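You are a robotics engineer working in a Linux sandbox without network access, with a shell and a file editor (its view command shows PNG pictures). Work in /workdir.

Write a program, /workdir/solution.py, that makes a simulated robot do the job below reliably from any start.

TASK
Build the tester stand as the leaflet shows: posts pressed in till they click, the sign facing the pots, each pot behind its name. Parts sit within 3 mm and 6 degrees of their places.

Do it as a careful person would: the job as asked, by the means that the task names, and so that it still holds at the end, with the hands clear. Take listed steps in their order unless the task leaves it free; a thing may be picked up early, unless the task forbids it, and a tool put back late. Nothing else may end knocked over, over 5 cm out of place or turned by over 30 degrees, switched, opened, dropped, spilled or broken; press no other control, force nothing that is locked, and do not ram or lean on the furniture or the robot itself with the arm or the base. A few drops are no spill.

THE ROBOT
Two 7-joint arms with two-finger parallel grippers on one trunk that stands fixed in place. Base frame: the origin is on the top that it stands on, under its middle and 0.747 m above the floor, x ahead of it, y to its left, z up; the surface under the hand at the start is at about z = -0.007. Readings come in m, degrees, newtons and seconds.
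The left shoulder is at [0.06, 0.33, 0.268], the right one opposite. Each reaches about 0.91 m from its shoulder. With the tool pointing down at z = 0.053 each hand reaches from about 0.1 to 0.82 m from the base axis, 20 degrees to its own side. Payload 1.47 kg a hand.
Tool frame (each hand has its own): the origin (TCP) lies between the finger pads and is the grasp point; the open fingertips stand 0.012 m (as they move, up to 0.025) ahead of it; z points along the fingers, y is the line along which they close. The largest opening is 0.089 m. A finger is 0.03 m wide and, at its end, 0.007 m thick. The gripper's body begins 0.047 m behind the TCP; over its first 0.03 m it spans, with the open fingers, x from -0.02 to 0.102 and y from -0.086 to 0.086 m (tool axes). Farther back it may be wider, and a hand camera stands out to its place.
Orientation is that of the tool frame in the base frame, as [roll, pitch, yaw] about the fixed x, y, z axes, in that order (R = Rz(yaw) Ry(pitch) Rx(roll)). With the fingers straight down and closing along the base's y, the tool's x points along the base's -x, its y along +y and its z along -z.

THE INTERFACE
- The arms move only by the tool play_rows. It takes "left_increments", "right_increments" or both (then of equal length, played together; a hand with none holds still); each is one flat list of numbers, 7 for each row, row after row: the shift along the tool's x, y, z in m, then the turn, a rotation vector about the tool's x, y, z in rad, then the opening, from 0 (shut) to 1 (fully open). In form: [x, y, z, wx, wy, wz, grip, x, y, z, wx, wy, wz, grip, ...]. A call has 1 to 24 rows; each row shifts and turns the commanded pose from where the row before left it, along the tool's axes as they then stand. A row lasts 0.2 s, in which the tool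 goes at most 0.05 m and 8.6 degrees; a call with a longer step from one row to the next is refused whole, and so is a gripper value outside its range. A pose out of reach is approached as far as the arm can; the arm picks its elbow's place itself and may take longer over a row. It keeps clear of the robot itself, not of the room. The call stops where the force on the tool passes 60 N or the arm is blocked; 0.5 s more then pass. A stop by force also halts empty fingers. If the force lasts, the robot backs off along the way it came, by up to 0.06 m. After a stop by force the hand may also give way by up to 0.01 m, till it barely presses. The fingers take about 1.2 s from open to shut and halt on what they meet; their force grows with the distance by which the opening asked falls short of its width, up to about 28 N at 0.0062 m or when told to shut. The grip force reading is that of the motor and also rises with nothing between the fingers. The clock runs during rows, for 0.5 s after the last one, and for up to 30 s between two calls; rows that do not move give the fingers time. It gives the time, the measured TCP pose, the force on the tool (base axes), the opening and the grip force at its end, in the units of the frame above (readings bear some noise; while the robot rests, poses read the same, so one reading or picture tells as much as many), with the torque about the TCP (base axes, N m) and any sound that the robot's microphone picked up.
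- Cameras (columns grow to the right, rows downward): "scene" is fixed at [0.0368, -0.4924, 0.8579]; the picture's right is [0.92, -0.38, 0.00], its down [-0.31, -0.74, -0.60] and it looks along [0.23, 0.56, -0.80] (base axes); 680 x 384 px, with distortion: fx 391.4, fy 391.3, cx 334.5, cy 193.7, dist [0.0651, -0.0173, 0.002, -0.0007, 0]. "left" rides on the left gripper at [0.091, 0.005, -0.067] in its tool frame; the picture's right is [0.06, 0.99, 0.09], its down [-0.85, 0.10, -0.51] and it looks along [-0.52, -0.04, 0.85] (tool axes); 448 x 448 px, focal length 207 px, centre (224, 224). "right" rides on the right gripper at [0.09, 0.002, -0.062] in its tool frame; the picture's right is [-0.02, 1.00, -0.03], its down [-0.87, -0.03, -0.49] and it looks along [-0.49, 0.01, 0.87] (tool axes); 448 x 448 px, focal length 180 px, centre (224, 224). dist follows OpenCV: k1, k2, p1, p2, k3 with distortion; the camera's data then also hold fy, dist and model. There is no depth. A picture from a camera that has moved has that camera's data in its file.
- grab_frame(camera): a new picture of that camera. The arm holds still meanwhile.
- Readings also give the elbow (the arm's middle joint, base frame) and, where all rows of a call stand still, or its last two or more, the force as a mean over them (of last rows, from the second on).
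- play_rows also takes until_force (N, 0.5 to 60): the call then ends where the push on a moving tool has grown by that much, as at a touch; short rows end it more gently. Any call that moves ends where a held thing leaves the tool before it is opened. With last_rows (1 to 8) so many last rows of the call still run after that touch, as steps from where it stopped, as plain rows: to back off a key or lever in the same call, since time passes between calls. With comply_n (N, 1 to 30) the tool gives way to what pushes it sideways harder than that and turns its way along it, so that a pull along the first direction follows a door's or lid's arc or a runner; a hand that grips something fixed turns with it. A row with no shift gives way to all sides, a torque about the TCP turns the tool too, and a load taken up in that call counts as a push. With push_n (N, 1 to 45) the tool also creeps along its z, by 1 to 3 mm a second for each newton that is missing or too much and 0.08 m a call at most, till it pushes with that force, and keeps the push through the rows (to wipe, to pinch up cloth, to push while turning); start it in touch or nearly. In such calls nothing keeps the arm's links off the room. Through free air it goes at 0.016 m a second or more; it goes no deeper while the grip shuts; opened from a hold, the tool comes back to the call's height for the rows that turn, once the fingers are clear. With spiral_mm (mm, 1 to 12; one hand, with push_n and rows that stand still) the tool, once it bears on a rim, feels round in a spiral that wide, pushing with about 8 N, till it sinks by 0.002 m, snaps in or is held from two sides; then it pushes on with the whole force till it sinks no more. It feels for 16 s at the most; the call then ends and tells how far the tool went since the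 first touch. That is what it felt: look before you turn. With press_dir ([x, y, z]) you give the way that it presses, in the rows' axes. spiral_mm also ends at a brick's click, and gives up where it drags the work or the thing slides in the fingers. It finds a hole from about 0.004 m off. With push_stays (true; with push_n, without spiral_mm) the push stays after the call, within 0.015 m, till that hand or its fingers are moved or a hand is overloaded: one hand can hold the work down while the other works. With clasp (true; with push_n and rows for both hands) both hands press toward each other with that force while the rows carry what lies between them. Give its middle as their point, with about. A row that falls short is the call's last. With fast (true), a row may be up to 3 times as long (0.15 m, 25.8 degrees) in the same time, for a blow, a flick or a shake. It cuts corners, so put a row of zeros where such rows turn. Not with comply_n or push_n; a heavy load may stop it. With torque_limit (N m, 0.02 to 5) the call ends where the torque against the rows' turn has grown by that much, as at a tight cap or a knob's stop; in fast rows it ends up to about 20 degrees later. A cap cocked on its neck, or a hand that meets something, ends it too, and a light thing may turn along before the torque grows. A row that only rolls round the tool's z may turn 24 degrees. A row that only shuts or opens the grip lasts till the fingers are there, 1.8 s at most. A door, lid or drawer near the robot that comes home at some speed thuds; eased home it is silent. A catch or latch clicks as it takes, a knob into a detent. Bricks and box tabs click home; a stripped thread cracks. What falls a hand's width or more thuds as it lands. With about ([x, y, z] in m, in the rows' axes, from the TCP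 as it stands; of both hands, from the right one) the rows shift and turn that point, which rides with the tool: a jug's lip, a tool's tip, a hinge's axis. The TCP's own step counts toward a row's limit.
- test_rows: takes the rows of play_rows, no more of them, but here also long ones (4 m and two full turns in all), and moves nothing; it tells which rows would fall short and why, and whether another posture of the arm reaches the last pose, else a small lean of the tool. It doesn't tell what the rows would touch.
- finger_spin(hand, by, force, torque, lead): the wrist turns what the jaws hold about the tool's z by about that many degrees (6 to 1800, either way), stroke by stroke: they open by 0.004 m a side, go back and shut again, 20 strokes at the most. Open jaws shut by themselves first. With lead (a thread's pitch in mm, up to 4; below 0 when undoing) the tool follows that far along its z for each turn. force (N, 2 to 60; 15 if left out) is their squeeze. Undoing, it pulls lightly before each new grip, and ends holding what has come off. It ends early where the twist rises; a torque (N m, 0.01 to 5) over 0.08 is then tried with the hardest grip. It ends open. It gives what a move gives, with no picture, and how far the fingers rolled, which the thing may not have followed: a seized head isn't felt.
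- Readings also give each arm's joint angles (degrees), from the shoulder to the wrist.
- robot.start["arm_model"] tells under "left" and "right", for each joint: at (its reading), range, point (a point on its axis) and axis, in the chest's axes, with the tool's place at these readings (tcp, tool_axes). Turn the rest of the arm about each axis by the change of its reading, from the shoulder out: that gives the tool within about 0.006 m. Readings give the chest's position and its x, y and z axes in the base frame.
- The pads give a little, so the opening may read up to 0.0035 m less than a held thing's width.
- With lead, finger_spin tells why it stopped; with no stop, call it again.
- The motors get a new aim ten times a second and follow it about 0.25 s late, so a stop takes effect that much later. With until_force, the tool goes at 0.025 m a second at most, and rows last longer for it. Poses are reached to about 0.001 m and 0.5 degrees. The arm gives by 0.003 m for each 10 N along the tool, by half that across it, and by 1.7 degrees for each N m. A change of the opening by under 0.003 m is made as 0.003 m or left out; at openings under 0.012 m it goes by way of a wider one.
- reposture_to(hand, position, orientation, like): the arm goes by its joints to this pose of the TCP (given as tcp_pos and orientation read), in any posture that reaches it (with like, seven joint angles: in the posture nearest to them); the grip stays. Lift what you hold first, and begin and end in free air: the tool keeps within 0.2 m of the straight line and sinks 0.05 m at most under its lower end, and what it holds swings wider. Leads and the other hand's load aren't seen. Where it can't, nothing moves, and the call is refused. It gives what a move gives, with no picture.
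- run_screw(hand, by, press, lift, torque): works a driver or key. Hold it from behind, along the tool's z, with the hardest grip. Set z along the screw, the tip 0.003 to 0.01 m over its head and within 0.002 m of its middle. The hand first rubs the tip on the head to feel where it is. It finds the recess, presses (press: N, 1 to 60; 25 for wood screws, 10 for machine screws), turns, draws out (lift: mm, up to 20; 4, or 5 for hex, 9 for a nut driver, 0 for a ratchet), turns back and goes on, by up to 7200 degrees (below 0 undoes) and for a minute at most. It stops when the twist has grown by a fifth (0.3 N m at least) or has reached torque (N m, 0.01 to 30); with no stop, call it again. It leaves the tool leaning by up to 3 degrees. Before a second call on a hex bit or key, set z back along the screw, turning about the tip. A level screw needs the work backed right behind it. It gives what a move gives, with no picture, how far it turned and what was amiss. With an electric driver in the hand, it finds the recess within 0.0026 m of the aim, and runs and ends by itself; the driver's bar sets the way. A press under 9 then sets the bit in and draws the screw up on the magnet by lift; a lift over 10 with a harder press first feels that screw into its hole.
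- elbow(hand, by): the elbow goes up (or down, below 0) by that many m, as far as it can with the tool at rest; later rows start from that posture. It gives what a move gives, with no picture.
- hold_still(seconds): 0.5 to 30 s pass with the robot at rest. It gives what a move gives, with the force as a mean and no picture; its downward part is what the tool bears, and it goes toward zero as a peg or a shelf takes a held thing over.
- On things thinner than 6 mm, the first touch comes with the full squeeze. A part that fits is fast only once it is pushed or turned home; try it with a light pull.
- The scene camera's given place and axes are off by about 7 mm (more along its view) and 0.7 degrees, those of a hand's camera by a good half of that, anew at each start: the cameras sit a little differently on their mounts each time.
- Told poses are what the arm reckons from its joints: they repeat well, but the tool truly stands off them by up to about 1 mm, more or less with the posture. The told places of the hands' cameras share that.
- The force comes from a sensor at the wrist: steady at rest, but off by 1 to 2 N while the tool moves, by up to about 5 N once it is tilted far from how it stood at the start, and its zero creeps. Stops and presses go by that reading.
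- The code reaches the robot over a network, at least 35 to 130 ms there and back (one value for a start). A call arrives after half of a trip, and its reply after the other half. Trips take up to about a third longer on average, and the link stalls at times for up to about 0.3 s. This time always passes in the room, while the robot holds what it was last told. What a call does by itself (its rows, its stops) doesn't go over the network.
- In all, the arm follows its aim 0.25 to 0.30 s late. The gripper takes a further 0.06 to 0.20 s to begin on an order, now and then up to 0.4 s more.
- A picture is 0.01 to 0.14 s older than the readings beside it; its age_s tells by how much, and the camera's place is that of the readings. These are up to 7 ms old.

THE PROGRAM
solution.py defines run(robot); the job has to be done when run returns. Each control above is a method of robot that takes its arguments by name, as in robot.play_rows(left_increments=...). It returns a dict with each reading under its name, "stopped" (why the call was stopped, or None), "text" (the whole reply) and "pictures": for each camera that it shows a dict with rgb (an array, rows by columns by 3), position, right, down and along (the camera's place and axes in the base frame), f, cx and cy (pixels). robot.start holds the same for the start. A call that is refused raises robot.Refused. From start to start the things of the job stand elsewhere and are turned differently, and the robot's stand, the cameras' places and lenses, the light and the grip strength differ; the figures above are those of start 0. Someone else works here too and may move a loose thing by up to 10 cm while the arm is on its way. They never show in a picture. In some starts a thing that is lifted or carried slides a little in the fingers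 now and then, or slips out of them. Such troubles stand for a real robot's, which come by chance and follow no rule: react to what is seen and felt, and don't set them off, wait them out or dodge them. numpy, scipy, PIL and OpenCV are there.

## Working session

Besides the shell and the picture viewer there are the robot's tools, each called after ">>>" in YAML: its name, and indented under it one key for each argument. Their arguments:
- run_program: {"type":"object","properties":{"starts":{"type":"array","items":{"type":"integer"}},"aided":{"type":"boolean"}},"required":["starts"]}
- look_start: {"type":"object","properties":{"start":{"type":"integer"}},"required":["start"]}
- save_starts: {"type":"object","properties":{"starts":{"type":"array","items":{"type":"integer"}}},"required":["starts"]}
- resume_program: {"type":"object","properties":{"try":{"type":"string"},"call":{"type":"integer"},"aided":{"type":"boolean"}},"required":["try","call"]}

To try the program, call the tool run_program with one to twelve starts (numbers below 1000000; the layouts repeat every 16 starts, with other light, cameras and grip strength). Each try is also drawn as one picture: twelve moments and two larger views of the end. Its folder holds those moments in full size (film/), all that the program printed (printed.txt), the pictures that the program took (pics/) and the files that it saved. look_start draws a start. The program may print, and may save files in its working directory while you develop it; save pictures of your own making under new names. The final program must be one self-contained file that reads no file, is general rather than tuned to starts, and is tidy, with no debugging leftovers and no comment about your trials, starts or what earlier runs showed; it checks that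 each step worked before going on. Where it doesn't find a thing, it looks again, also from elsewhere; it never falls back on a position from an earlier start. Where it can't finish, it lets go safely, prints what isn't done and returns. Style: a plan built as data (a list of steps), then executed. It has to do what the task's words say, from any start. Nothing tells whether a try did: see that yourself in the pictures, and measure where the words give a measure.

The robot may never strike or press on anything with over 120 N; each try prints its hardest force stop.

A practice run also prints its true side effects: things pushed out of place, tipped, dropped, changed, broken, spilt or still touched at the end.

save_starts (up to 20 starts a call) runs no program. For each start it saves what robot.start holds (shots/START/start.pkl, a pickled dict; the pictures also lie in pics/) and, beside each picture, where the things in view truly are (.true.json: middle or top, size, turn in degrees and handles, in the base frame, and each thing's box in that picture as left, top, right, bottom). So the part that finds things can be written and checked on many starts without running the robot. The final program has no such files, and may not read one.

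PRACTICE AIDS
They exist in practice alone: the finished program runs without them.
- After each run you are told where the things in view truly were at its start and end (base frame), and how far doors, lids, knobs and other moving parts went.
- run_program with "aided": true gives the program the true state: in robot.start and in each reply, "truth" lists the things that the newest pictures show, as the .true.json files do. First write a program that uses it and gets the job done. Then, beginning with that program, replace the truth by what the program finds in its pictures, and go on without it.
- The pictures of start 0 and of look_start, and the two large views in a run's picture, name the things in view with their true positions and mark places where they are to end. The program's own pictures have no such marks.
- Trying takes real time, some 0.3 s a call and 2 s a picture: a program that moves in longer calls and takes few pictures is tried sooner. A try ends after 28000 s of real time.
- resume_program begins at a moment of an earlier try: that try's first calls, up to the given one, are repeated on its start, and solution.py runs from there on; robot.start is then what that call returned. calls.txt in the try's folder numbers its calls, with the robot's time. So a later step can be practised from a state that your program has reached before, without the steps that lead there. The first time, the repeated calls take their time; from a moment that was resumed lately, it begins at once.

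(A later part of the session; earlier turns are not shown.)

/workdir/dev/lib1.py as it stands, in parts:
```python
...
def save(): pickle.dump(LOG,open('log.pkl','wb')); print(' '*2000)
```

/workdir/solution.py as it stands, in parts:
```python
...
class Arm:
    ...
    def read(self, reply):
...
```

>>> run_program:
  starts: [154,155,156,157,158,159,160,161,162,163,164,165]

```text
start 154: the program ran to its end; ended at 847 s after 558 calls; force stops 0; side effects: none; picture: runs/033_start154/film.png
truly, at the start (base frame, m): top shelf middle [0.157, 0.533, 0.014], turned -34.0 degrees; sign middle [0.29, 0.491, 0.039], turned 95.0 degrees; spatula cup middle [0.238, -0.008, 0.02], turned -18.0 degrees; lemongrass tester middle [0.253, -0.156, 0.017], turned 104.0 degrees; turmeric tester middle [0.233, -0.088, 0.017], turned -58.0 degrees; vanilla tester middle [0.368, -0.112, 0.017], turned -105.0 degrees; post middle [0.349, -0.018, 0.008], turned 105.0 degrees; post middle [0.352, -0.058, 0.039], turned -80.0 degrees; tester stand leaflet middle [0.514, 0.25, 0.131], turned -85.0 degrees; mailer bundle middle [0.56, 0.629, 0.013], turned -83.0 degrees; tester board tray middle [0.227, 0.485, 0.001], turned -85.0 degrees; card pack middle [0.629, -0.049, 0.007], turned -77.0 degrees; tester pot tray middle [0.29, -0.069, 0.002], turned -80.0 degrees; ribbon reel middle [0.593, -0.181, 0.004], turned -31.0 degrees; tester stand base middle [0.234, 0.197, 0.0], turned -85.0 degrees; twine spool middle [0.688, -0.25, 0.031], turned -60.0 degrees
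truly, at the end (base frame, m): top shelf middle [0.282, 0.202, 0.069], turned -85.0 degrees; sign middle [0.28, 0.234, 0.104], turned -85.0 degrees; spatula cup middle [0.287, 0.147, 0.076], turned 106.0 degrees; lemongrass tester middle [0.199, 0.274, 0.018], turned 68.0 degrees; turmeric tester middle [0.205, 0.195, 0.018], turned 86.0 degrees; vanilla tester middle [0.213, 0.116, 0.018], turned 72.0 degrees; post middle [0.291, 0.102, 0.036], turned 54.0 degrees; post middle [0.273, 0.301, 0.036], turned -39.0 degrees; tester board tray middle [0.227, 0.485, 0.001], turned -85.0 degrees
The tester stand is built.

start 155: the program ran to its end; ended at 689 s after 475 calls; force stops 0; side effects: none; picture: runs/033_start155/film.png
truly, at the start (base frame, m): top shelf middle [0.211, 0.341, 0.021], turned 110.0 degrees; sign middle [0.31, 0.289, 0.044], turned 95.0 degrees; spatula cup middle [0.196, -0.229, 0.026], turned -2.0 degrees; lemongrass tester middle [0.223, -0.381, 0.023], turned 2.0 degrees; turmeric tester middle [0.196, -0.308, 0.023], turned -57.0 degrees; vanilla tester middle [0.333, -0.367, 0.023], turned -168.0 degrees; post middle [0.317, -0.23, 0.044], turned -87.0 degrees; post middle [0.32, -0.296, 0.044], turned 133.0 degrees; tester stand leaflet middle [0.498, -0.01, 0.142], turned -92.0 degrees; tester stand base middle [0.224, -0.025, 0.007], turned -89.0 degrees; ribbon reel middle [0.522, -0.408, 0.012], turned -106.0 degrees; twine spool middle [0.639, -0.505, 0.043], turned -65.0 degrees; tester board tray middle [0.25, 0.284, 0.007], turned -85.0 degrees; tester pot tray middle [0.26, -0.298, 0.008], turned -87.0 degrees; card pack middle [0.604, -0.313, 0.015], turned -96.0 degrees
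truly, at the end (base frame, m): top shelf middle [0.271, -0.024, 0.073], turned -89.0 degrees; sign middle [0.27, 0.005, 0.106], turned -89.0 degrees; spatula cup middle [0.273, -0.077, 0.079], turned -94.0 degrees; lemongrass tester middle [0.196, 0.05, 0.024], turned 178.0 degrees; turmeric tester middle [0.197, -0.025, 0.024], turned 78.0 degrees; vanilla tester middle [0.199, -0.101, 0.024], turned -2.0 degrees; post middle [0.268, 0.072, 0.041], turned -70.0 degrees; post middle [0.272, -0.12, 0.041], turned -172.0 degrees
The tester stand is built.

start 156: the program ran to its end; ended at 674 s after 485 calls; force stops 0; side effects: none; picture: runs/033_start156/film.png
truly, at the start (base frame, m): top shelf middle [0.268, 0.36, 0.013], turned 103.0 degrees; sign middle [0.391, 0.283, 0.034], turned 86.0 degrees; spatula cup middle [0.253, -0.175, 0.017], turned 135.0 degrees; lemongrass tester middle [0.264, -0.257, 0.015], turned -104.0 degrees; turmeric tester middle [0.256, -0.315, 0.015], turned 49.0 degrees; vanilla tester middle [0.319, -0.334, 0.015], turned 145.0 degrees; post middle [0.334, -0.219, 0.029], turned -56.0 degrees; post middle [0.375, -0.248, 0.009], turned -161.0 degrees; tester stand leaflet middle [0.538, -0.013, 0.125], turned -93.0 degrees; card pack middle [0.645, -0.339, 0.008], turned -130.0 degrees; tester pot tray middle [0.295, -0.256, 0.001], turned -98.0 degrees; ribbon reel middle [0.59, -0.441, 0.005], turned -56.0 degrees; tester stand base middle [0.284, -0.008, 0.0], turned -93.0 degrees; twine spool middle [0.66, -0.522, 0.031], turned -75.0 degrees; tester board tray middle [0.335, 0.286, 0.0], turned -94.0 degrees; face cloth middle [0.613, -0.279, 0.652], its own corners [[0.507, -0.29, 0.636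], [0.605, -0.346, 0.636], [0.734, -0.278, 0.684], [0.586, -0.171, 0.637]], 35% lying open
truly, at the end (base frame, m): top shelf middle [0.327, -0.012, 0.06], turned -93.0 degrees; sign middle [0.329, 0.015, 0.091], turned -93.0 degrees; spatula cup middle [0.324, -0.061, 0.066], turned -48.0 degrees; lemongrass tester middle [0.265, 0.062, 0.016], turned -48.0 degrees; turmeric tester middle [0.259, -0.007, 0.016], turned -150.0 degrees; post middle [0.332, 0.077, 0.031], turned -17.0 degrees; post middle [0.322, -0.1, 0.031], turned 134.0 degrees
the fingers didn't get down beside the cup; looking again
The tester stand is built.

start 157: the program ran to its end; ended at 623 s after 465 calls; force stops 0; side effects: none; picture: runs/033_start157/film.png
truly, at the start (base frame, m): top shelf middle [0.27, 0.278, 0.015], turned -96.0 degrees; sign middle [0.375, 0.266, 0.037], turned -96.0 degrees; spatula cup middle [0.231, -0.22, 0.02], turned 61.0 degrees; lemongrass tester middle [0.235, -0.335, 0.017], turned -137.0 degrees; turmeric tester middle [0.215, -0.285, 0.017], turned 152.0 degrees; vanilla tester middle [0.304, -0.366, 0.017], turned 29.0 degrees; post middle [0.325, -0.224, 0.037], turned 151.0 degrees; post middle [0.318, -0.285, 0.037], turned -96.0 degrees; ribbon reel middle [0.526, -0.454, 0.007], turned -115.0 degrees; twine spool middle [0.613, -0.568, 0.037], turned -95.0 degrees; tester stand leaflet middle [0.523, -0.022, 0.131], turned -97.0 degrees; card pack middle [0.598, -0.327, 0.01], turned -99.0 degrees; tester pot tray middle [0.261, -0.279, 0.004], turned -96.0 degrees; tester stand base middle [0.266, -0.01, 0.002], turned -96.0 degrees; tester board tray middle [0.318, 0.273, 0.003], turned -96.0 degrees
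truly, at the end (base frame, m): top shelf middle [0.309, -0.016, 0.064], turned -96.0 degrees; sign middle [0.312, 0.013, 0.096], turned -96.0 degrees; spatula cup middle [0.303, -0.065, 0.07], turned -54.0 degrees; lemongrass tester middle [0.25, 0.064, 0.018], turned 58.0 degrees; turmeric tester middle [0.242, -0.007, 0.018], turned -64.0 degrees; vanilla tester middle [0.233, -0.079, 0.018], turned -145.0 degrees; post middle [0.319, 0.075, 0.035], turned 164.0 degrees; post middle [0.299, -0.105, 0.035], turned -86.0 degrees
The tester stand is built.

start 158: the program ran to its end; ended at 693 s after 508 calls; force stops 0; side effects: none; picture: runs/033_start158/film.png
truly, at the start (base frame, m): top shelf middle [0.217, 0.299, 0.015], turned -86.0 degrees; sign middle [0.322, 0.306, 0.037], turned 94.0 degrees; spatula cup middle [0.381, -0.325, 0.019], turned -123.0 degrees; lemongrass tester middle [0.25, -0.332, 0.017], turned -161.0 degrees; turmeric tester middle [0.252, -0.26, 0.017], turned 133.0 degrees; vanilla tester middle [0.26, -0.204, 0.017], turned -50.0 degrees; post middle [0.362, -0.189, 0.037], turned -84.0 degrees; post middle [0.369, -0.251, 0.037], turned -84.0 degrees; tester stand leaflet middle [0.517, 0.019, 0.116], turned -90.0 degrees; tester stand base middle [0.266, 0.014, 0.001], turned -86.0 degrees; ribbon reel middle [0.61, -0.376, 0.007], turned -101.0 degrees; tester pot tray middle [0.312, -0.257, 0.003], turned -84.0 degrees; twine spool middle [0.701, -0.462, 0.033], turned -73.0 degrees; card pack middle [0.626, -0.238, 0.01], turned -54.0 degrees; tester board tray middle [0.264, 0.302, 0.002], turned -86.0 degrees
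truly, at the end (base frame, m): top shelf middle [0.311, 0.018, 0.064], turned -85.0 degrees; sign middle [0.309, 0.047, 0.095], turned -85.0 degrees; spatula cup middle [0.315, -0.032, 0.07], turned 152.0 degrees; lemongrass tester middle [0.237, 0.085, 0.018], turned -1.0 degrees; turmeric tester middle [0.242, 0.013, 0.018], turned -41.0 degrees; vanilla tester middle [0.249, -0.059, 0.018], turned 73.0 degrees; post middle [0.303, 0.109, 0.034], turned -61.0 degrees
the turmeric pot seems to have moved; looking again
The tester stand is built.

start 159: the program ran to its end; ended at 690 s after 478 calls; force stops 0; side effects: none; picture: runs/033_start159/film.png
truly, at the start (base frame, m): top shelf middle [0.198, 0.251, 0.015], turned -88.0 degrees; sign middle [0.336, 0.24, 0.038], turned 86.0 degrees; spatula cup middle [0.268, -0.378, 0.019], turned 92.0 degrees; lemongrass tester middle [0.23, -0.314, 0.017], turned 53.0 degrees; turmeric tester middle [0.218, -0.244, 0.017], turned 174.0 degrees; vanilla tester middle [0.341, -0.351, 0.017], turned 64.0 degrees; post middle [0.342, -0.229, 0.039], turned 111.0 degrees; post middle [0.348, -0.298, 0.039], turned -86.0 degrees; tester stand leaflet middle [0.511, -0.035, 0.126], turned -86.0 degrees; tester stand base middle [0.242, -0.034, 0.0], turned -88.0 degrees; tester pot tray middle [0.284, -0.303, 0.001], turned -86.0 degrees; card pack middle [0.628, -0.314, 0.007], turned -95.0 degrees; twine spool middle [0.625, -0.532, 0.036], turned -92.0 degrees; ribbon reel middle [0.566, -0.425, 0.005], turned -68.0 degrees; tester board tray middle [0.251, 0.253, 0.0], turned -88.0 degrees; mould base middle [0.569, -0.021, 0.639], turned -88.0 degrees
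truly, at the end (base frame, m): top shelf middle [0.29, -0.033, 0.069], turned -88.0 degrees; sign middle [0.289, -0.001, 0.104], turned -88.0 degrees; spatula cup middle [0.293, -0.088, 0.076], turned 26.0 degrees; lemongrass tester middle [0.211, 0.043, 0.018], turned -154.0 degrees; turmeric tester middle [0.214, -0.036, 0.018], turned -40.0 degrees; vanilla tester middle [0.218, -0.116, 0.018], turned -105.0 degrees; post middle [0.287, 0.067, 0.036], turned 132.0 degrees
The tester stand is built.

start 160: the program ran to its end; ended at 627 s after 467 calls; force stops 0; side effects: none; picture: runs/033_start160/film.png
truly, at the start (base frame, m): top shelf middle [0.23, 0.391, 0.014], turned -102.0 degrees; sign middle [0.315, 0.327, 0.036], turned 95.0 degrees; spatula cup middle [0.274, -0.172, 0.019], turned 69.0 degrees; lemongrass tester middle [0.366, -0.281, 0.016], turned 27.0 degrees; turmeric tester middle [0.285, -0.299, 0.016], turned -152.0 degrees; vanilla tester middle [0.255, -0.235, 0.016], turned 177.0 degrees; post middle [0.36, -0.171, 0.036], turned -82.0 degrees; post middle [0.344, -0.223, 0.031], turned 10.0 degrees; tester pot tray middle [0.313, -0.239, 0.003], turned -82.0 degrees; tester stand leaflet middle [0.531, 0.034, 0.127], turned -81.0 degrees; ribbon reel middle [0.665, -0.345, 0.008], turned -74.0 degrees; card pack middle [0.655, -0.231, 0.008], turned -90.0 degrees; twine spool middle [0.659, -0.453, 0.039], turned -118.0 degrees; tester stand base middle [0.248, 0.017, 0.001], turned -83.0 degrees; tester board tray middle [0.259, 0.322, 0.002], turned -85.0 degrees
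truly, at the end (base frame, m): top shelf middle [0.291, 0.021, 0.063], turned -83.0 degrees; sign middle [0.288, 0.05, 0.094], turned -83.0 degrees; spatula cup middle [0.297, -0.028, 0.069], turned -49.0 degrees; lemongrass tester middle [0.214, 0.085, 0.017], turned -140.0 degrees; turmeric tester middle [0.223, 0.014, 0.017], turned 25.0 degrees; vanilla tester middle [0.232, -0.056, 0.017], turned -19.0 degrees; post middle [0.281, 0.111, 0.033], turned -46.0 degrees; post middle [0.301, -0.067, 0.033], turned 35.0 degrees
The tester stand is built.

start 161: the program ran to its end; ended at 633 s after 462 calls; force stops 0; side effects: none; picture: runs/033_start161/film.png
truly, at the start (base frame, m): top shelf middle [0.145, 0.48, 0.013], turned -169.0 degrees; sign middle [0.307, 0.431, 0.037], turned 97.0 degrees; spatula cup middle [0.362, -0.192, 0.019], turned 146.0 degrees; lemongrass tester middle [0.3, -0.188, 0.016], turned 59.0 degrees; turmeric tester middle [0.279, -0.058, 0.016], turned -64.0 degrees; vanilla tester middle [0.282, -0.133, 0.016], turned -33.0 degrees; post middle [0.343, -0.053, 0.007], turned -117.0 degrees; post middle [0.378, -0.115, 0.037], turned -84.0 degrees; tester stand leaflet middle [0.506, 0.186, 0.126], turned -85.0 degrees; mailer bundle middle [0.577, 0.576, 0.013], turned 99.0 degrees; tester pot tray middle [0.318, -0.121, 0.002], turned -84.0 degrees; tester board tray middle [0.247, 0.425, 0.001], turned -83.0 degrees; tester stand base middle [0.26, 0.137, 0.0], turned -83.0 degrees; card pack middle [0.664, -0.138, 0.007], turned -97.0 degrees; ribbon reel middle [0.625, -0.245, 0.005], turned -95.0 degrees; filler base middle [0.537, 0.597, 0.737], turned -83.0 degrees
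truly, at the end (base frame, m): top shelf middle [0.307, 0.143, 0.066], turned -83.0 degrees; sign middle [0.303, 0.173, 0.099], turned -83.0 degrees; lemongrass tester middle [0.226, 0.21, 0.017], turned 173.0 degrees; turmeric tester middle [0.234, 0.135, 0.017], turned 103.0 degrees; vanilla tester middle [0.243, 0.06, 0.017], turned 120.0 degrees; post middle [0.317, 0.048, 0.034], turned 75.0 degrees; post middle [0.295, 0.237, 0.034], turned -72.0 degrees; tester board tray middle [0.247, 0.425, 0.001], turned -83.0 degrees
The tester stand is built.

start 162: the program ran to its end; ended at 710 s after 495 calls; force stops 0; side effects: none; picture: runs/033_start162/film.png
truly, at the start (base frame, m): top shelf middle [0.153, 0.509, 0.016], turned 14.0 degrees; sign middle [0.319, 0.501, 0.046], turned 98.0 degrees; spatula cup middle [0.268, -0.049, 0.027], turned 118.0 degrees; lemongrass tester middle [0.254, -0.201, 0.024], turned 159.0 degrees; turmeric tester middle [0.251, -0.12, 0.024], turned 72.0 degrees; vanilla tester middle [0.369, -0.195, 0.024], turned 58.0 degrees; post middle [0.367, -0.044, 0.046], turned -88.0 degrees; post middle [0.369, -0.112, 0.046], turned -85.0 degrees; tester stand leaflet middle [0.52, 0.179, 0.138], turned -84.0 degrees; tester board tray middle [0.257, 0.492, 0.008], turned -82.0 degrees; tester pot tray middle [0.307, -0.115, 0.009], turned -88.0 degrees; mailer bundle middle [0.555, 0.586, 0.021], turned -73.0 degrees; card pack middle [0.666, -0.11, 0.014], turned -94.0 degrees; tester stand base middle [0.254, 0.149, 0.007], turned -84.0 degrees; ribbon reel middle [0.584, -0.242, 0.013], turned -55.0 degrees; twine spool middle [0.679, -0.283, 0.044], turned -80.0 degrees
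truly, at the end (base frame, m): top shelf middle [0.302, 0.154, 0.076], turned -84.0 degrees; sign middle [0.299, 0.186, 0.11], turned -84.0 degrees; spatula cup middle [0.308, 0.099, 0.082], turned 24.0 degrees; lemongrass tester middle [0.219, 0.224, 0.025], turned -75.0 degrees; turmeric tester middle [0.227, 0.147, 0.025], turned -152.0 degrees; vanilla tester middle [0.235, 0.069, 0.025], turned -122.0 degrees; post middle [0.292, 0.253, 0.043], turned -62.0 degrees; post middle [0.312, 0.056, 0.043], turned -68.0 degrees; tester board tray middle [0.257, 0.492, 0.008], turned -82.0 degrees
The tester stand is built.

start 163: the program ran to its end; ended at 737 s after 510 calls; force stops 0; side effects: none; picture: runs/033_start163/film.png
truly, at the start (base frame, m): top shelf middle [0.184, 0.444, 0.01], turned 178.0 degrees; sign middle [0.357, 0.415, 0.04], turned 92.0 degrees; spatula cup middle [0.345, -0.281, 0.021], turned 53.0 degrees; lemongrass tester middle [0.244, -0.178, 0.018], turned 13.0 degrees; turmeric tester middle [0.235, -0.276, 0.018], turned -30.0 degrees; vanilla tester middle [0.248, -0.104, 0.018], turned -105.0 degrees; post middle [0.354, -0.12, 0.04], turned -88.0 degrees; post middle [0.326, -0.201, 0.009], turned -158.0 degrees; tester pot tray middle [0.294, -0.191, 0.003], turned -88.0 degrees; tester stand leaflet middle [0.542, 0.119, 0.13], turned -89.0 degrees; ribbon reel middle [0.585, -0.302, 0.006], turned -82.0 degrees; card pack middle [0.625, -0.172, 0.007], turned -83.0 degrees; tester stand base middle [0.262, 0.087, 0.001], turned -88.0 degrees; twine spool middle [0.68, -0.404, 0.037], turned -123.0 degrees
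truly, at the end (base frame, m): top shelf middle [0.312, 0.089, 0.07], turned -88.0 degrees; sign middle [0.31, 0.121, 0.104], turned -88.0 degrees; spatula cup middle [0.314, 0.035, 0.077], turned -35.0 degrees; lemongrass tester middle [0.232, 0.167, 0.019], turned 149.0 degrees; turmeric tester middle [0.235, 0.087, 0.019], turned 118.0 degrees; vanilla tester middle [0.238, 0.008, 0.019], turned 73.0 degrees; post middle [0.307, 0.189, 0.037], turned -57.0 degrees; post middle [0.315, -0.011, 0.037], turned 76.0 degrees; tester board tray middle [0.294, 0.413, 0.002], turned -88.0 degrees
The tester stand is built.

start 164: the program ran to its end; ended at 615 s after 461 calls; force stops 0; side effects: none; picture: runs/033_start164/film.png
truly, at the start (base frame, m): top shelf middle [0.184, 0.501, 0.013], turned -163.0 degrees; sign middle [0.336, 0.459, 0.041], turned 90.0 degrees; spatula cup middle [0.31, -0.2, 0.021], turned 38.0 degrees; lemongrass tester middle [0.226, -0.128, 0.018], turned -162.0 degrees; turmeric tester middle [0.223, -0.069, 0.018], turned -102.0 degrees; vanilla tester middle [0.208, -0.22, 0.018], turned 159.0 degrees; post middle [0.33, -0.066, 0.041], turned -93.0 degrees; post middle [0.326, -0.135, 0.041], turned -93.0 degrees; tester stand leaflet middle [0.523, 0.158, 0.12], turned -89.0 degrees; tester pot tray middle [0.262, -0.132, 0.003], turned -93.0 degrees; face cloth middle [0.583, -0.114, 0.652], its own corners [[0.477, -0.13, 0.636], [0.578, -0.182, 0.636], [0.704, -0.108, 0.685], [0.551, -0.008, 0.637]], 35% lying open; mailer bundle middle [0.589, 0.541, 0.012], turned -109.0 degrees; card pack middle [0.588, -0.146, 0.009], turned -63.0 degrees; tester stand base middle [0.242, 0.142, 0.001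], turned -91.0 degrees; tester board tray middle [0.272, 0.46, 0.002], turned -90.0 degrees; ribbon reel middle [0.56, -0.277, 0.006], turned -120.0 degrees
truly, at the end (base frame, m): top shelf middle [0.292, 0.14, 0.071], turned -91.0 degrees; sign middle [0.292, 0.172, 0.106], turned -91.0 degrees; spatula cup middle [0.291, 0.084, 0.078], turned 8.0 degrees; lemongrass tester middle [0.215, 0.221, 0.019], turned -38.0 degrees; turmeric tester middle [0.214, 0.141, 0.019], turned -19.0 degrees; vanilla tester middle [0.214, 0.061, 0.019], turned -69.0 degrees; post middle [0.292, 0.242, 0.038], turned -70.0 degrees; post middle [0.29, 0.039, 0.038], turned -74.0 degrees; tester board tray middle [0.272, 0.46, 0.002], turned -90.0 degrees
The tester stand is built.

start 165: the program ran to its end; ended at 659 s after 470 calls; force stops 0; side effects: none; picture: runs/033_start165/film.png
truly, at the start (base frame, m): top shelf middle [0.199, 0.371, 0.018], turned -93.0 degrees; sign middle [0.305, 0.366, 0.04], turned 87.0 degrees; spatula cup middle [0.158, -0.23, 0.023], turned 149.0 degrees; lemongrass tester middle [0.17, -0.109, 0.02], turned 128.0 degrees; turmeric tester middle [0.183, -0.178, 0.02], turned -149.0 degrees; vanilla tester middle [0.275, -0.237, 0.02], turned -175.0 degrees; post middle [0.281, -0.129, 0.036], turned -157.0 degrees; post middle [0.274, -0.167, 0.04], turned -21.0 degrees; tester stand leaflet middle [0.49, 0.09, 0.124], turned -86.0 degrees; card pack middle [0.547, -0.204, 0.012], turned -130.0 degrees; ribbon reel middle [0.512, -0.343, 0.01], turned -92.0 degrees; tester pot tray middle [0.216, -0.165, 0.006], turned -92.0 degrees; tester stand base middle [0.213, 0.083, 0.005], turned -93.0 degrees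; twine spool middle [0.554, -0.447, 0.042], turned -112.0 degrees; tester board tray middle [0.247, 0.369, 0.005], turned -93.0 degrees
truly, at the end (base frame, m): top shelf middle [0.257, 0.081, 0.067], turned -93.0 degrees; sign middle [0.258, 0.109, 0.099], turned -93.0 degrees; spatula cup middle [0.254, 0.031, 0.074], turned 31.0 degrees; lemongrass tester middle [0.192, 0.156, 0.021], turned -147.0 degrees; turmeric tester middle [0.189, 0.085, 0.021], turned -25.0 degrees; vanilla tester middle [0.184, 0.012, 0.021], turned -4.0 degrees; post middle [0.251, -0.01, 0.038], turned -142.0 degrees; post middle [0.261, 0.172, 0.038], turned -29.0 degrees
the cup seems to have moved; looking again
The tester stand is built.
```

```bash
cd /workdir && cmp solution.py dev/final_033.py && echo same && wc -l solution.py && python -c "import ast;ast.parse(open('solution.py').read());print('parses')" && grep -n -i -E "truth|open\(|pickle|imwrite|np\.save|np\.load|debug|start [0-9]" solution.py | head; ls runs | grep 033; ls runs/033_start156
```

```text
same
2047 solution.py
parses
033_start154
033_start155
033_start156
033_start157
033_start158
033_start159
033_start160
033_start161
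033_start162
033_start163
033_start164
033_start165
calls.txt
film
film.png
pics
printed.txt
solution.py
```

```bash
cd /workdir && for s in 156 158 159 161; do echo == $s; tail -n 8 runs/033_start$s/printed.txt; ls runs/033_start$s/pics | grep png | tail -n 5; done
```

```text
== 156
the fingers didn't get down beside the cup; looking again
The tester stand is built.
510_right.png
514_right.png
518_right.png
522_right.png
527_right.png
== 158
the turmeric pot seems to have moved; looking again
The tester stand is built.
538_right.png
540_right.png
544_right.png
548_right.png
552_right.png
== 159
The tester stand is built.
511_right.png
513_right.png
517_right.png
519_right.png
523_right.png
== 161
The tester stand is built.
491_right.png
495_right.png
498_right.png
500_right.png
503_right.png
```

View /workdir/runs/033_start156/film.png

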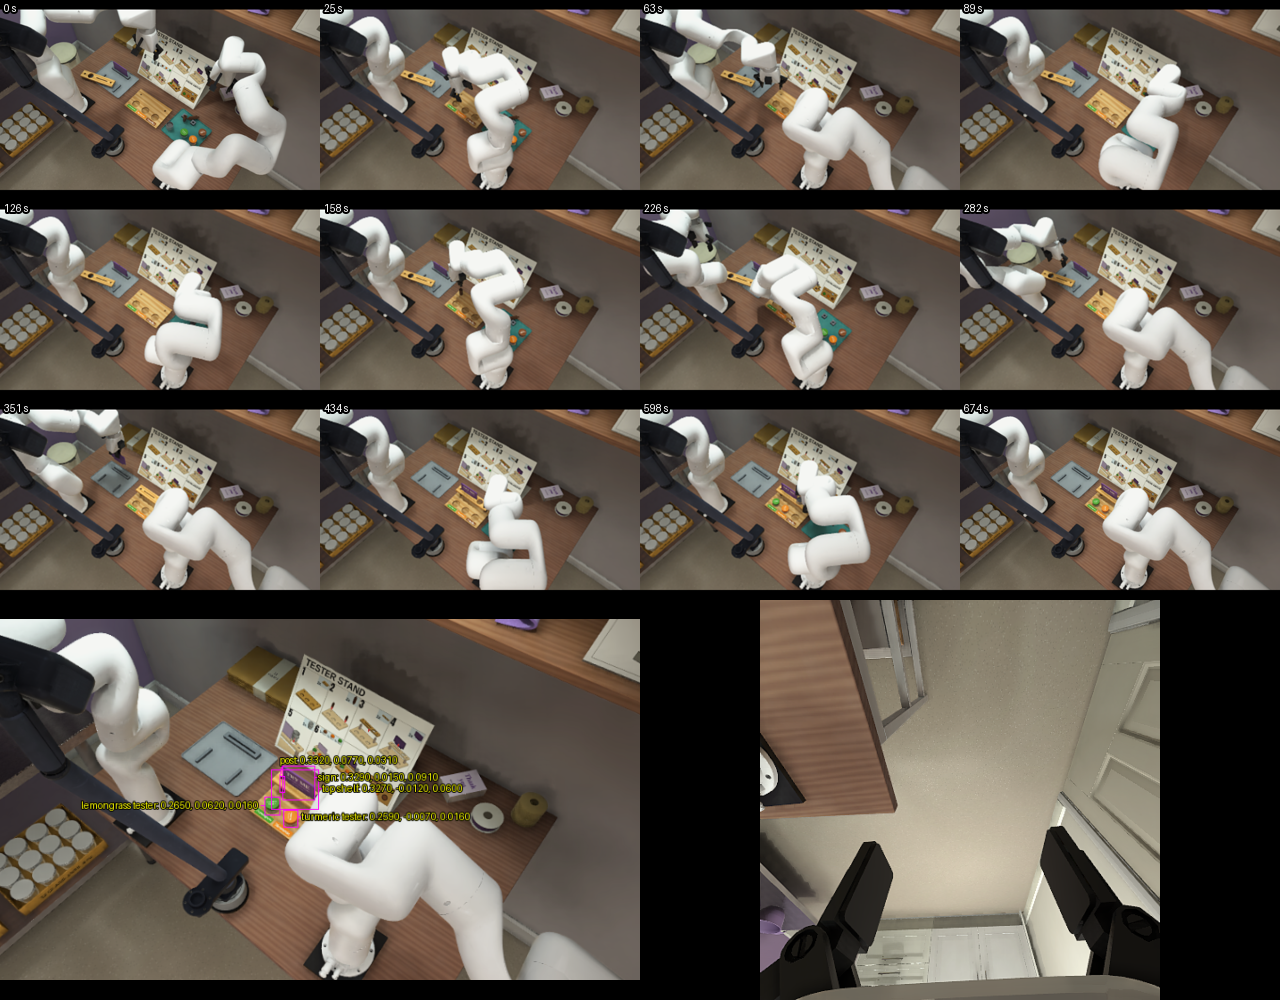

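View /workdir/runs/033_start161/film.png

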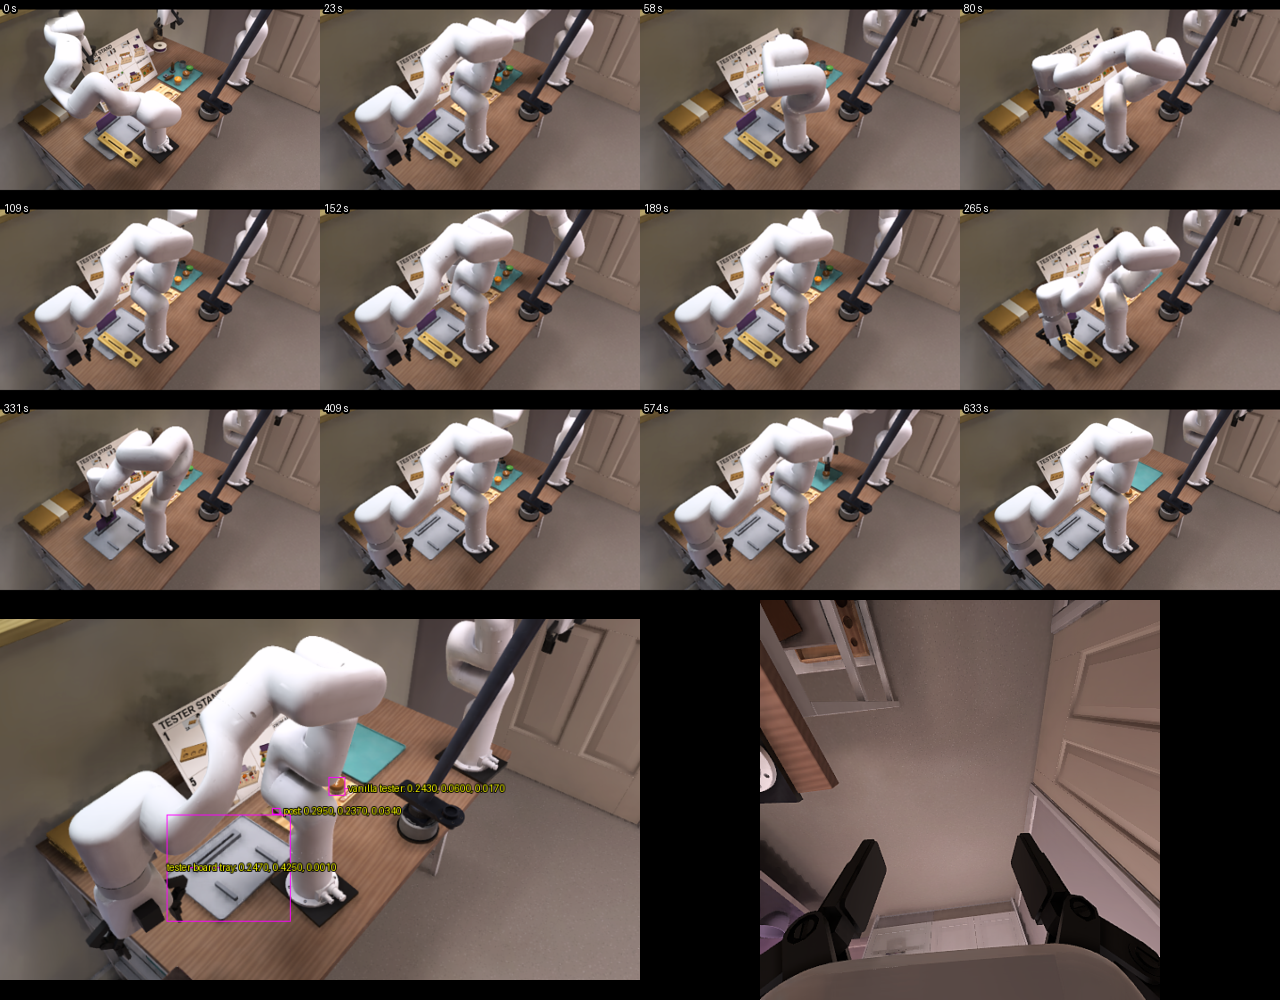

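View /workdir/runs/033_start158/film.png

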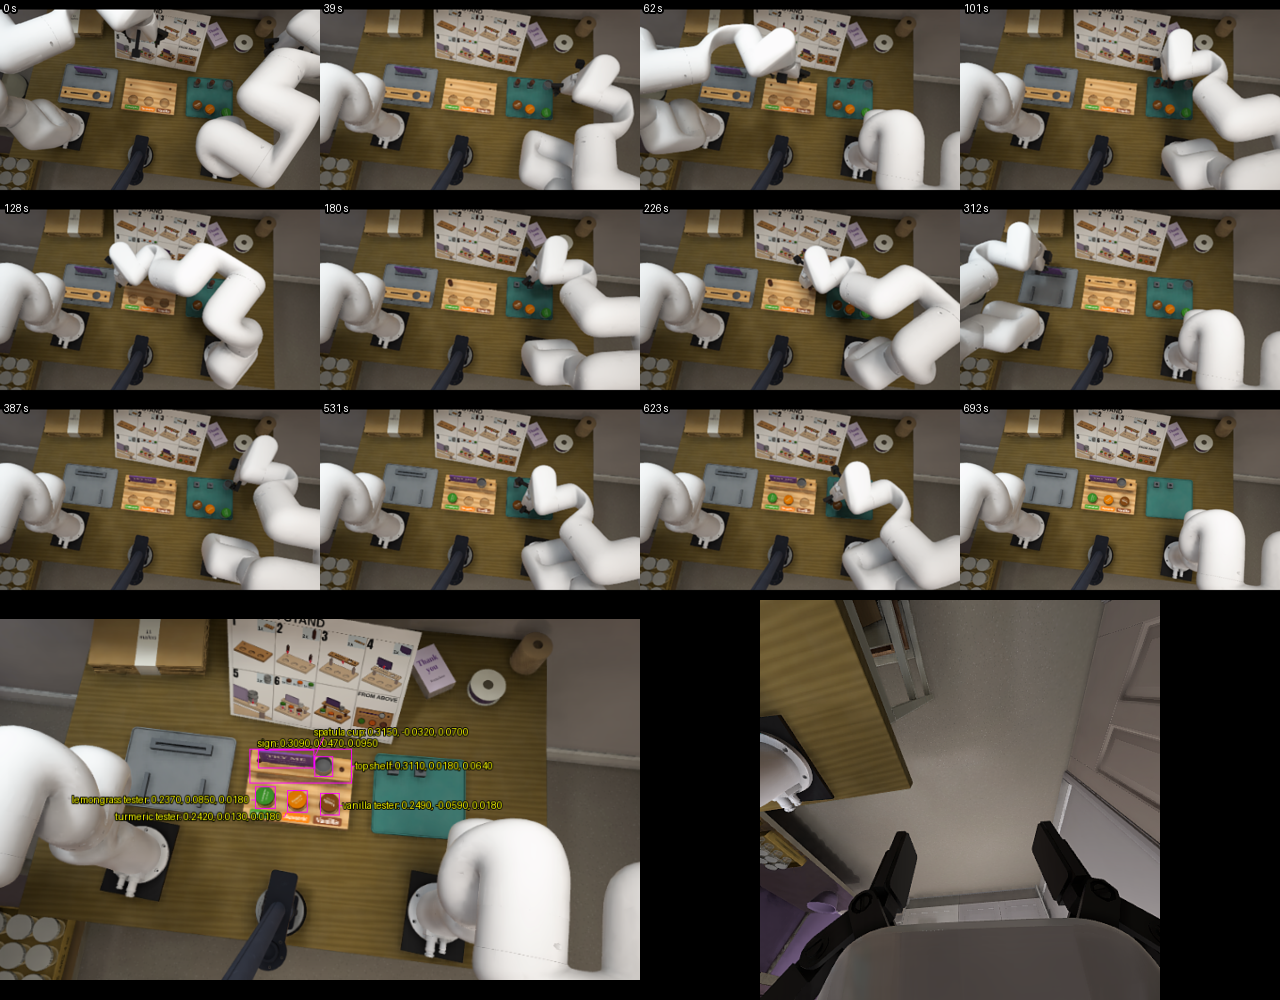

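View /workdir/runs/033_start159/film.png

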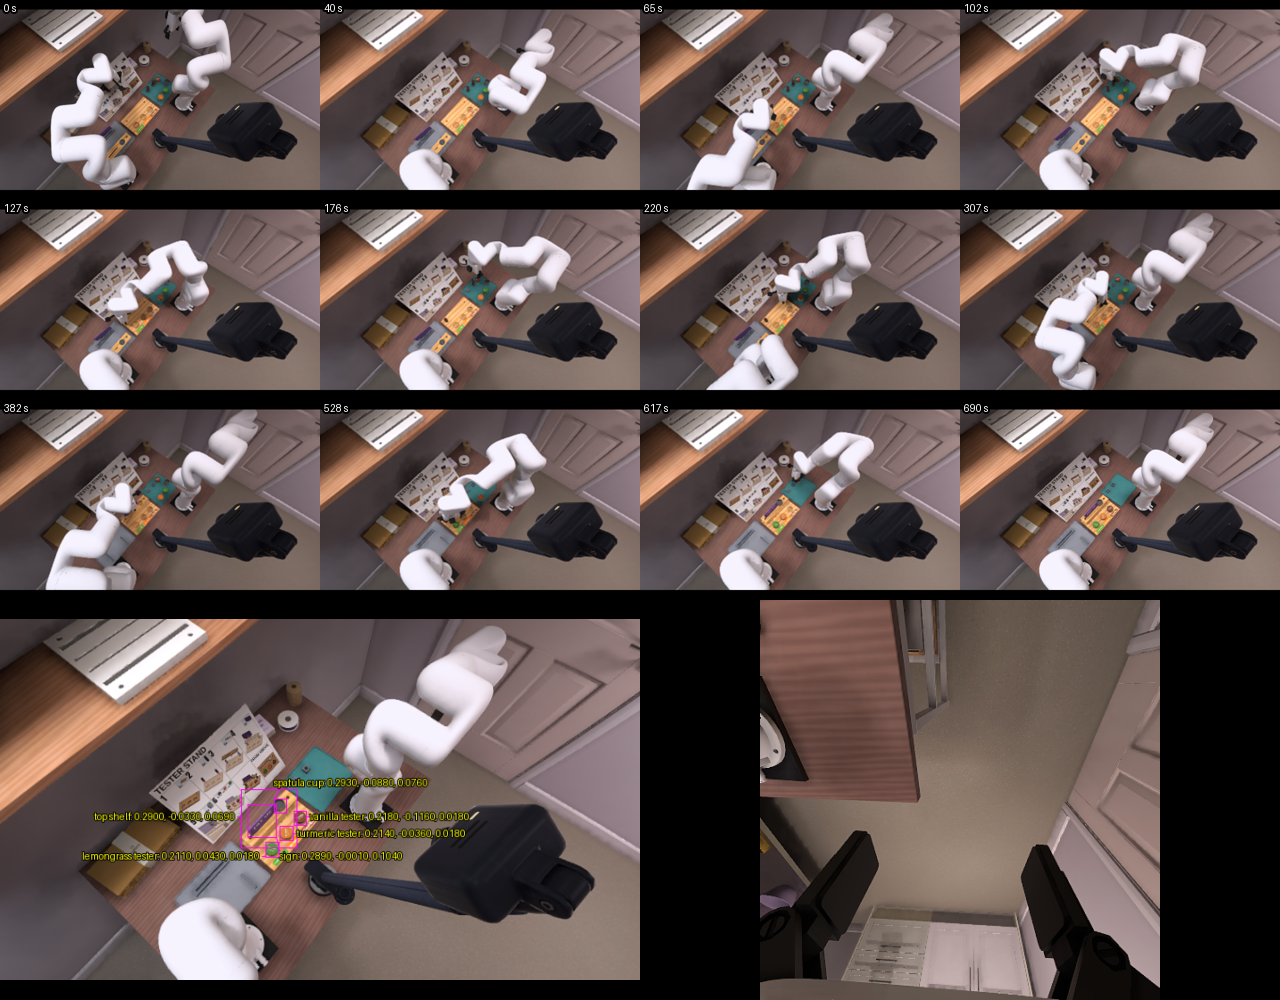

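```bash
cd /workdir && cmp solution.py runs/033_start156/solution.py && echo "same as tried" && python - <<'E'
import glob
from PIL import Image, ImageDraw
W=448
sheet=Image.new('RGB',(4*W,3*W))
for i,s in enumerate(range(154,166)):
    fs=sorted(glob.glob(f'runs/033_start{s}/pics/*.png'))
    im=Image.open(fs[-1]).convert('RGB').resize((W,W))
    ImageDraw.Draw(im).text((5,5),f'{s} {fs[-1].split("/")[-1]}',fill=(255,255,0))
    sheet.paste(im,((i%4)*W,(i//4)*W))
sheet.save('/tmp/last_all.png')
sheet=Image.new('RGB',(3*600,2*600))
for r,s in enumerate((156,161)):
    fs=sorted(glob.glob(f'runs/033_start{s}/pics/*.png'))[-3:]
    for c,f in enumerate(fs):
        im=Image.open(f).convert('RGB').resize((600,600),Image.LANCZOS)
        ImageDraw.Draw(im).text((5,5),f'{s} {f.split("/")[-1]}',fill=(255,255,0))
        sheet.paste(im,(c*600,r*600))
sheet.save('/tmp/last_two.png')
E
```

```text
same as tried
```

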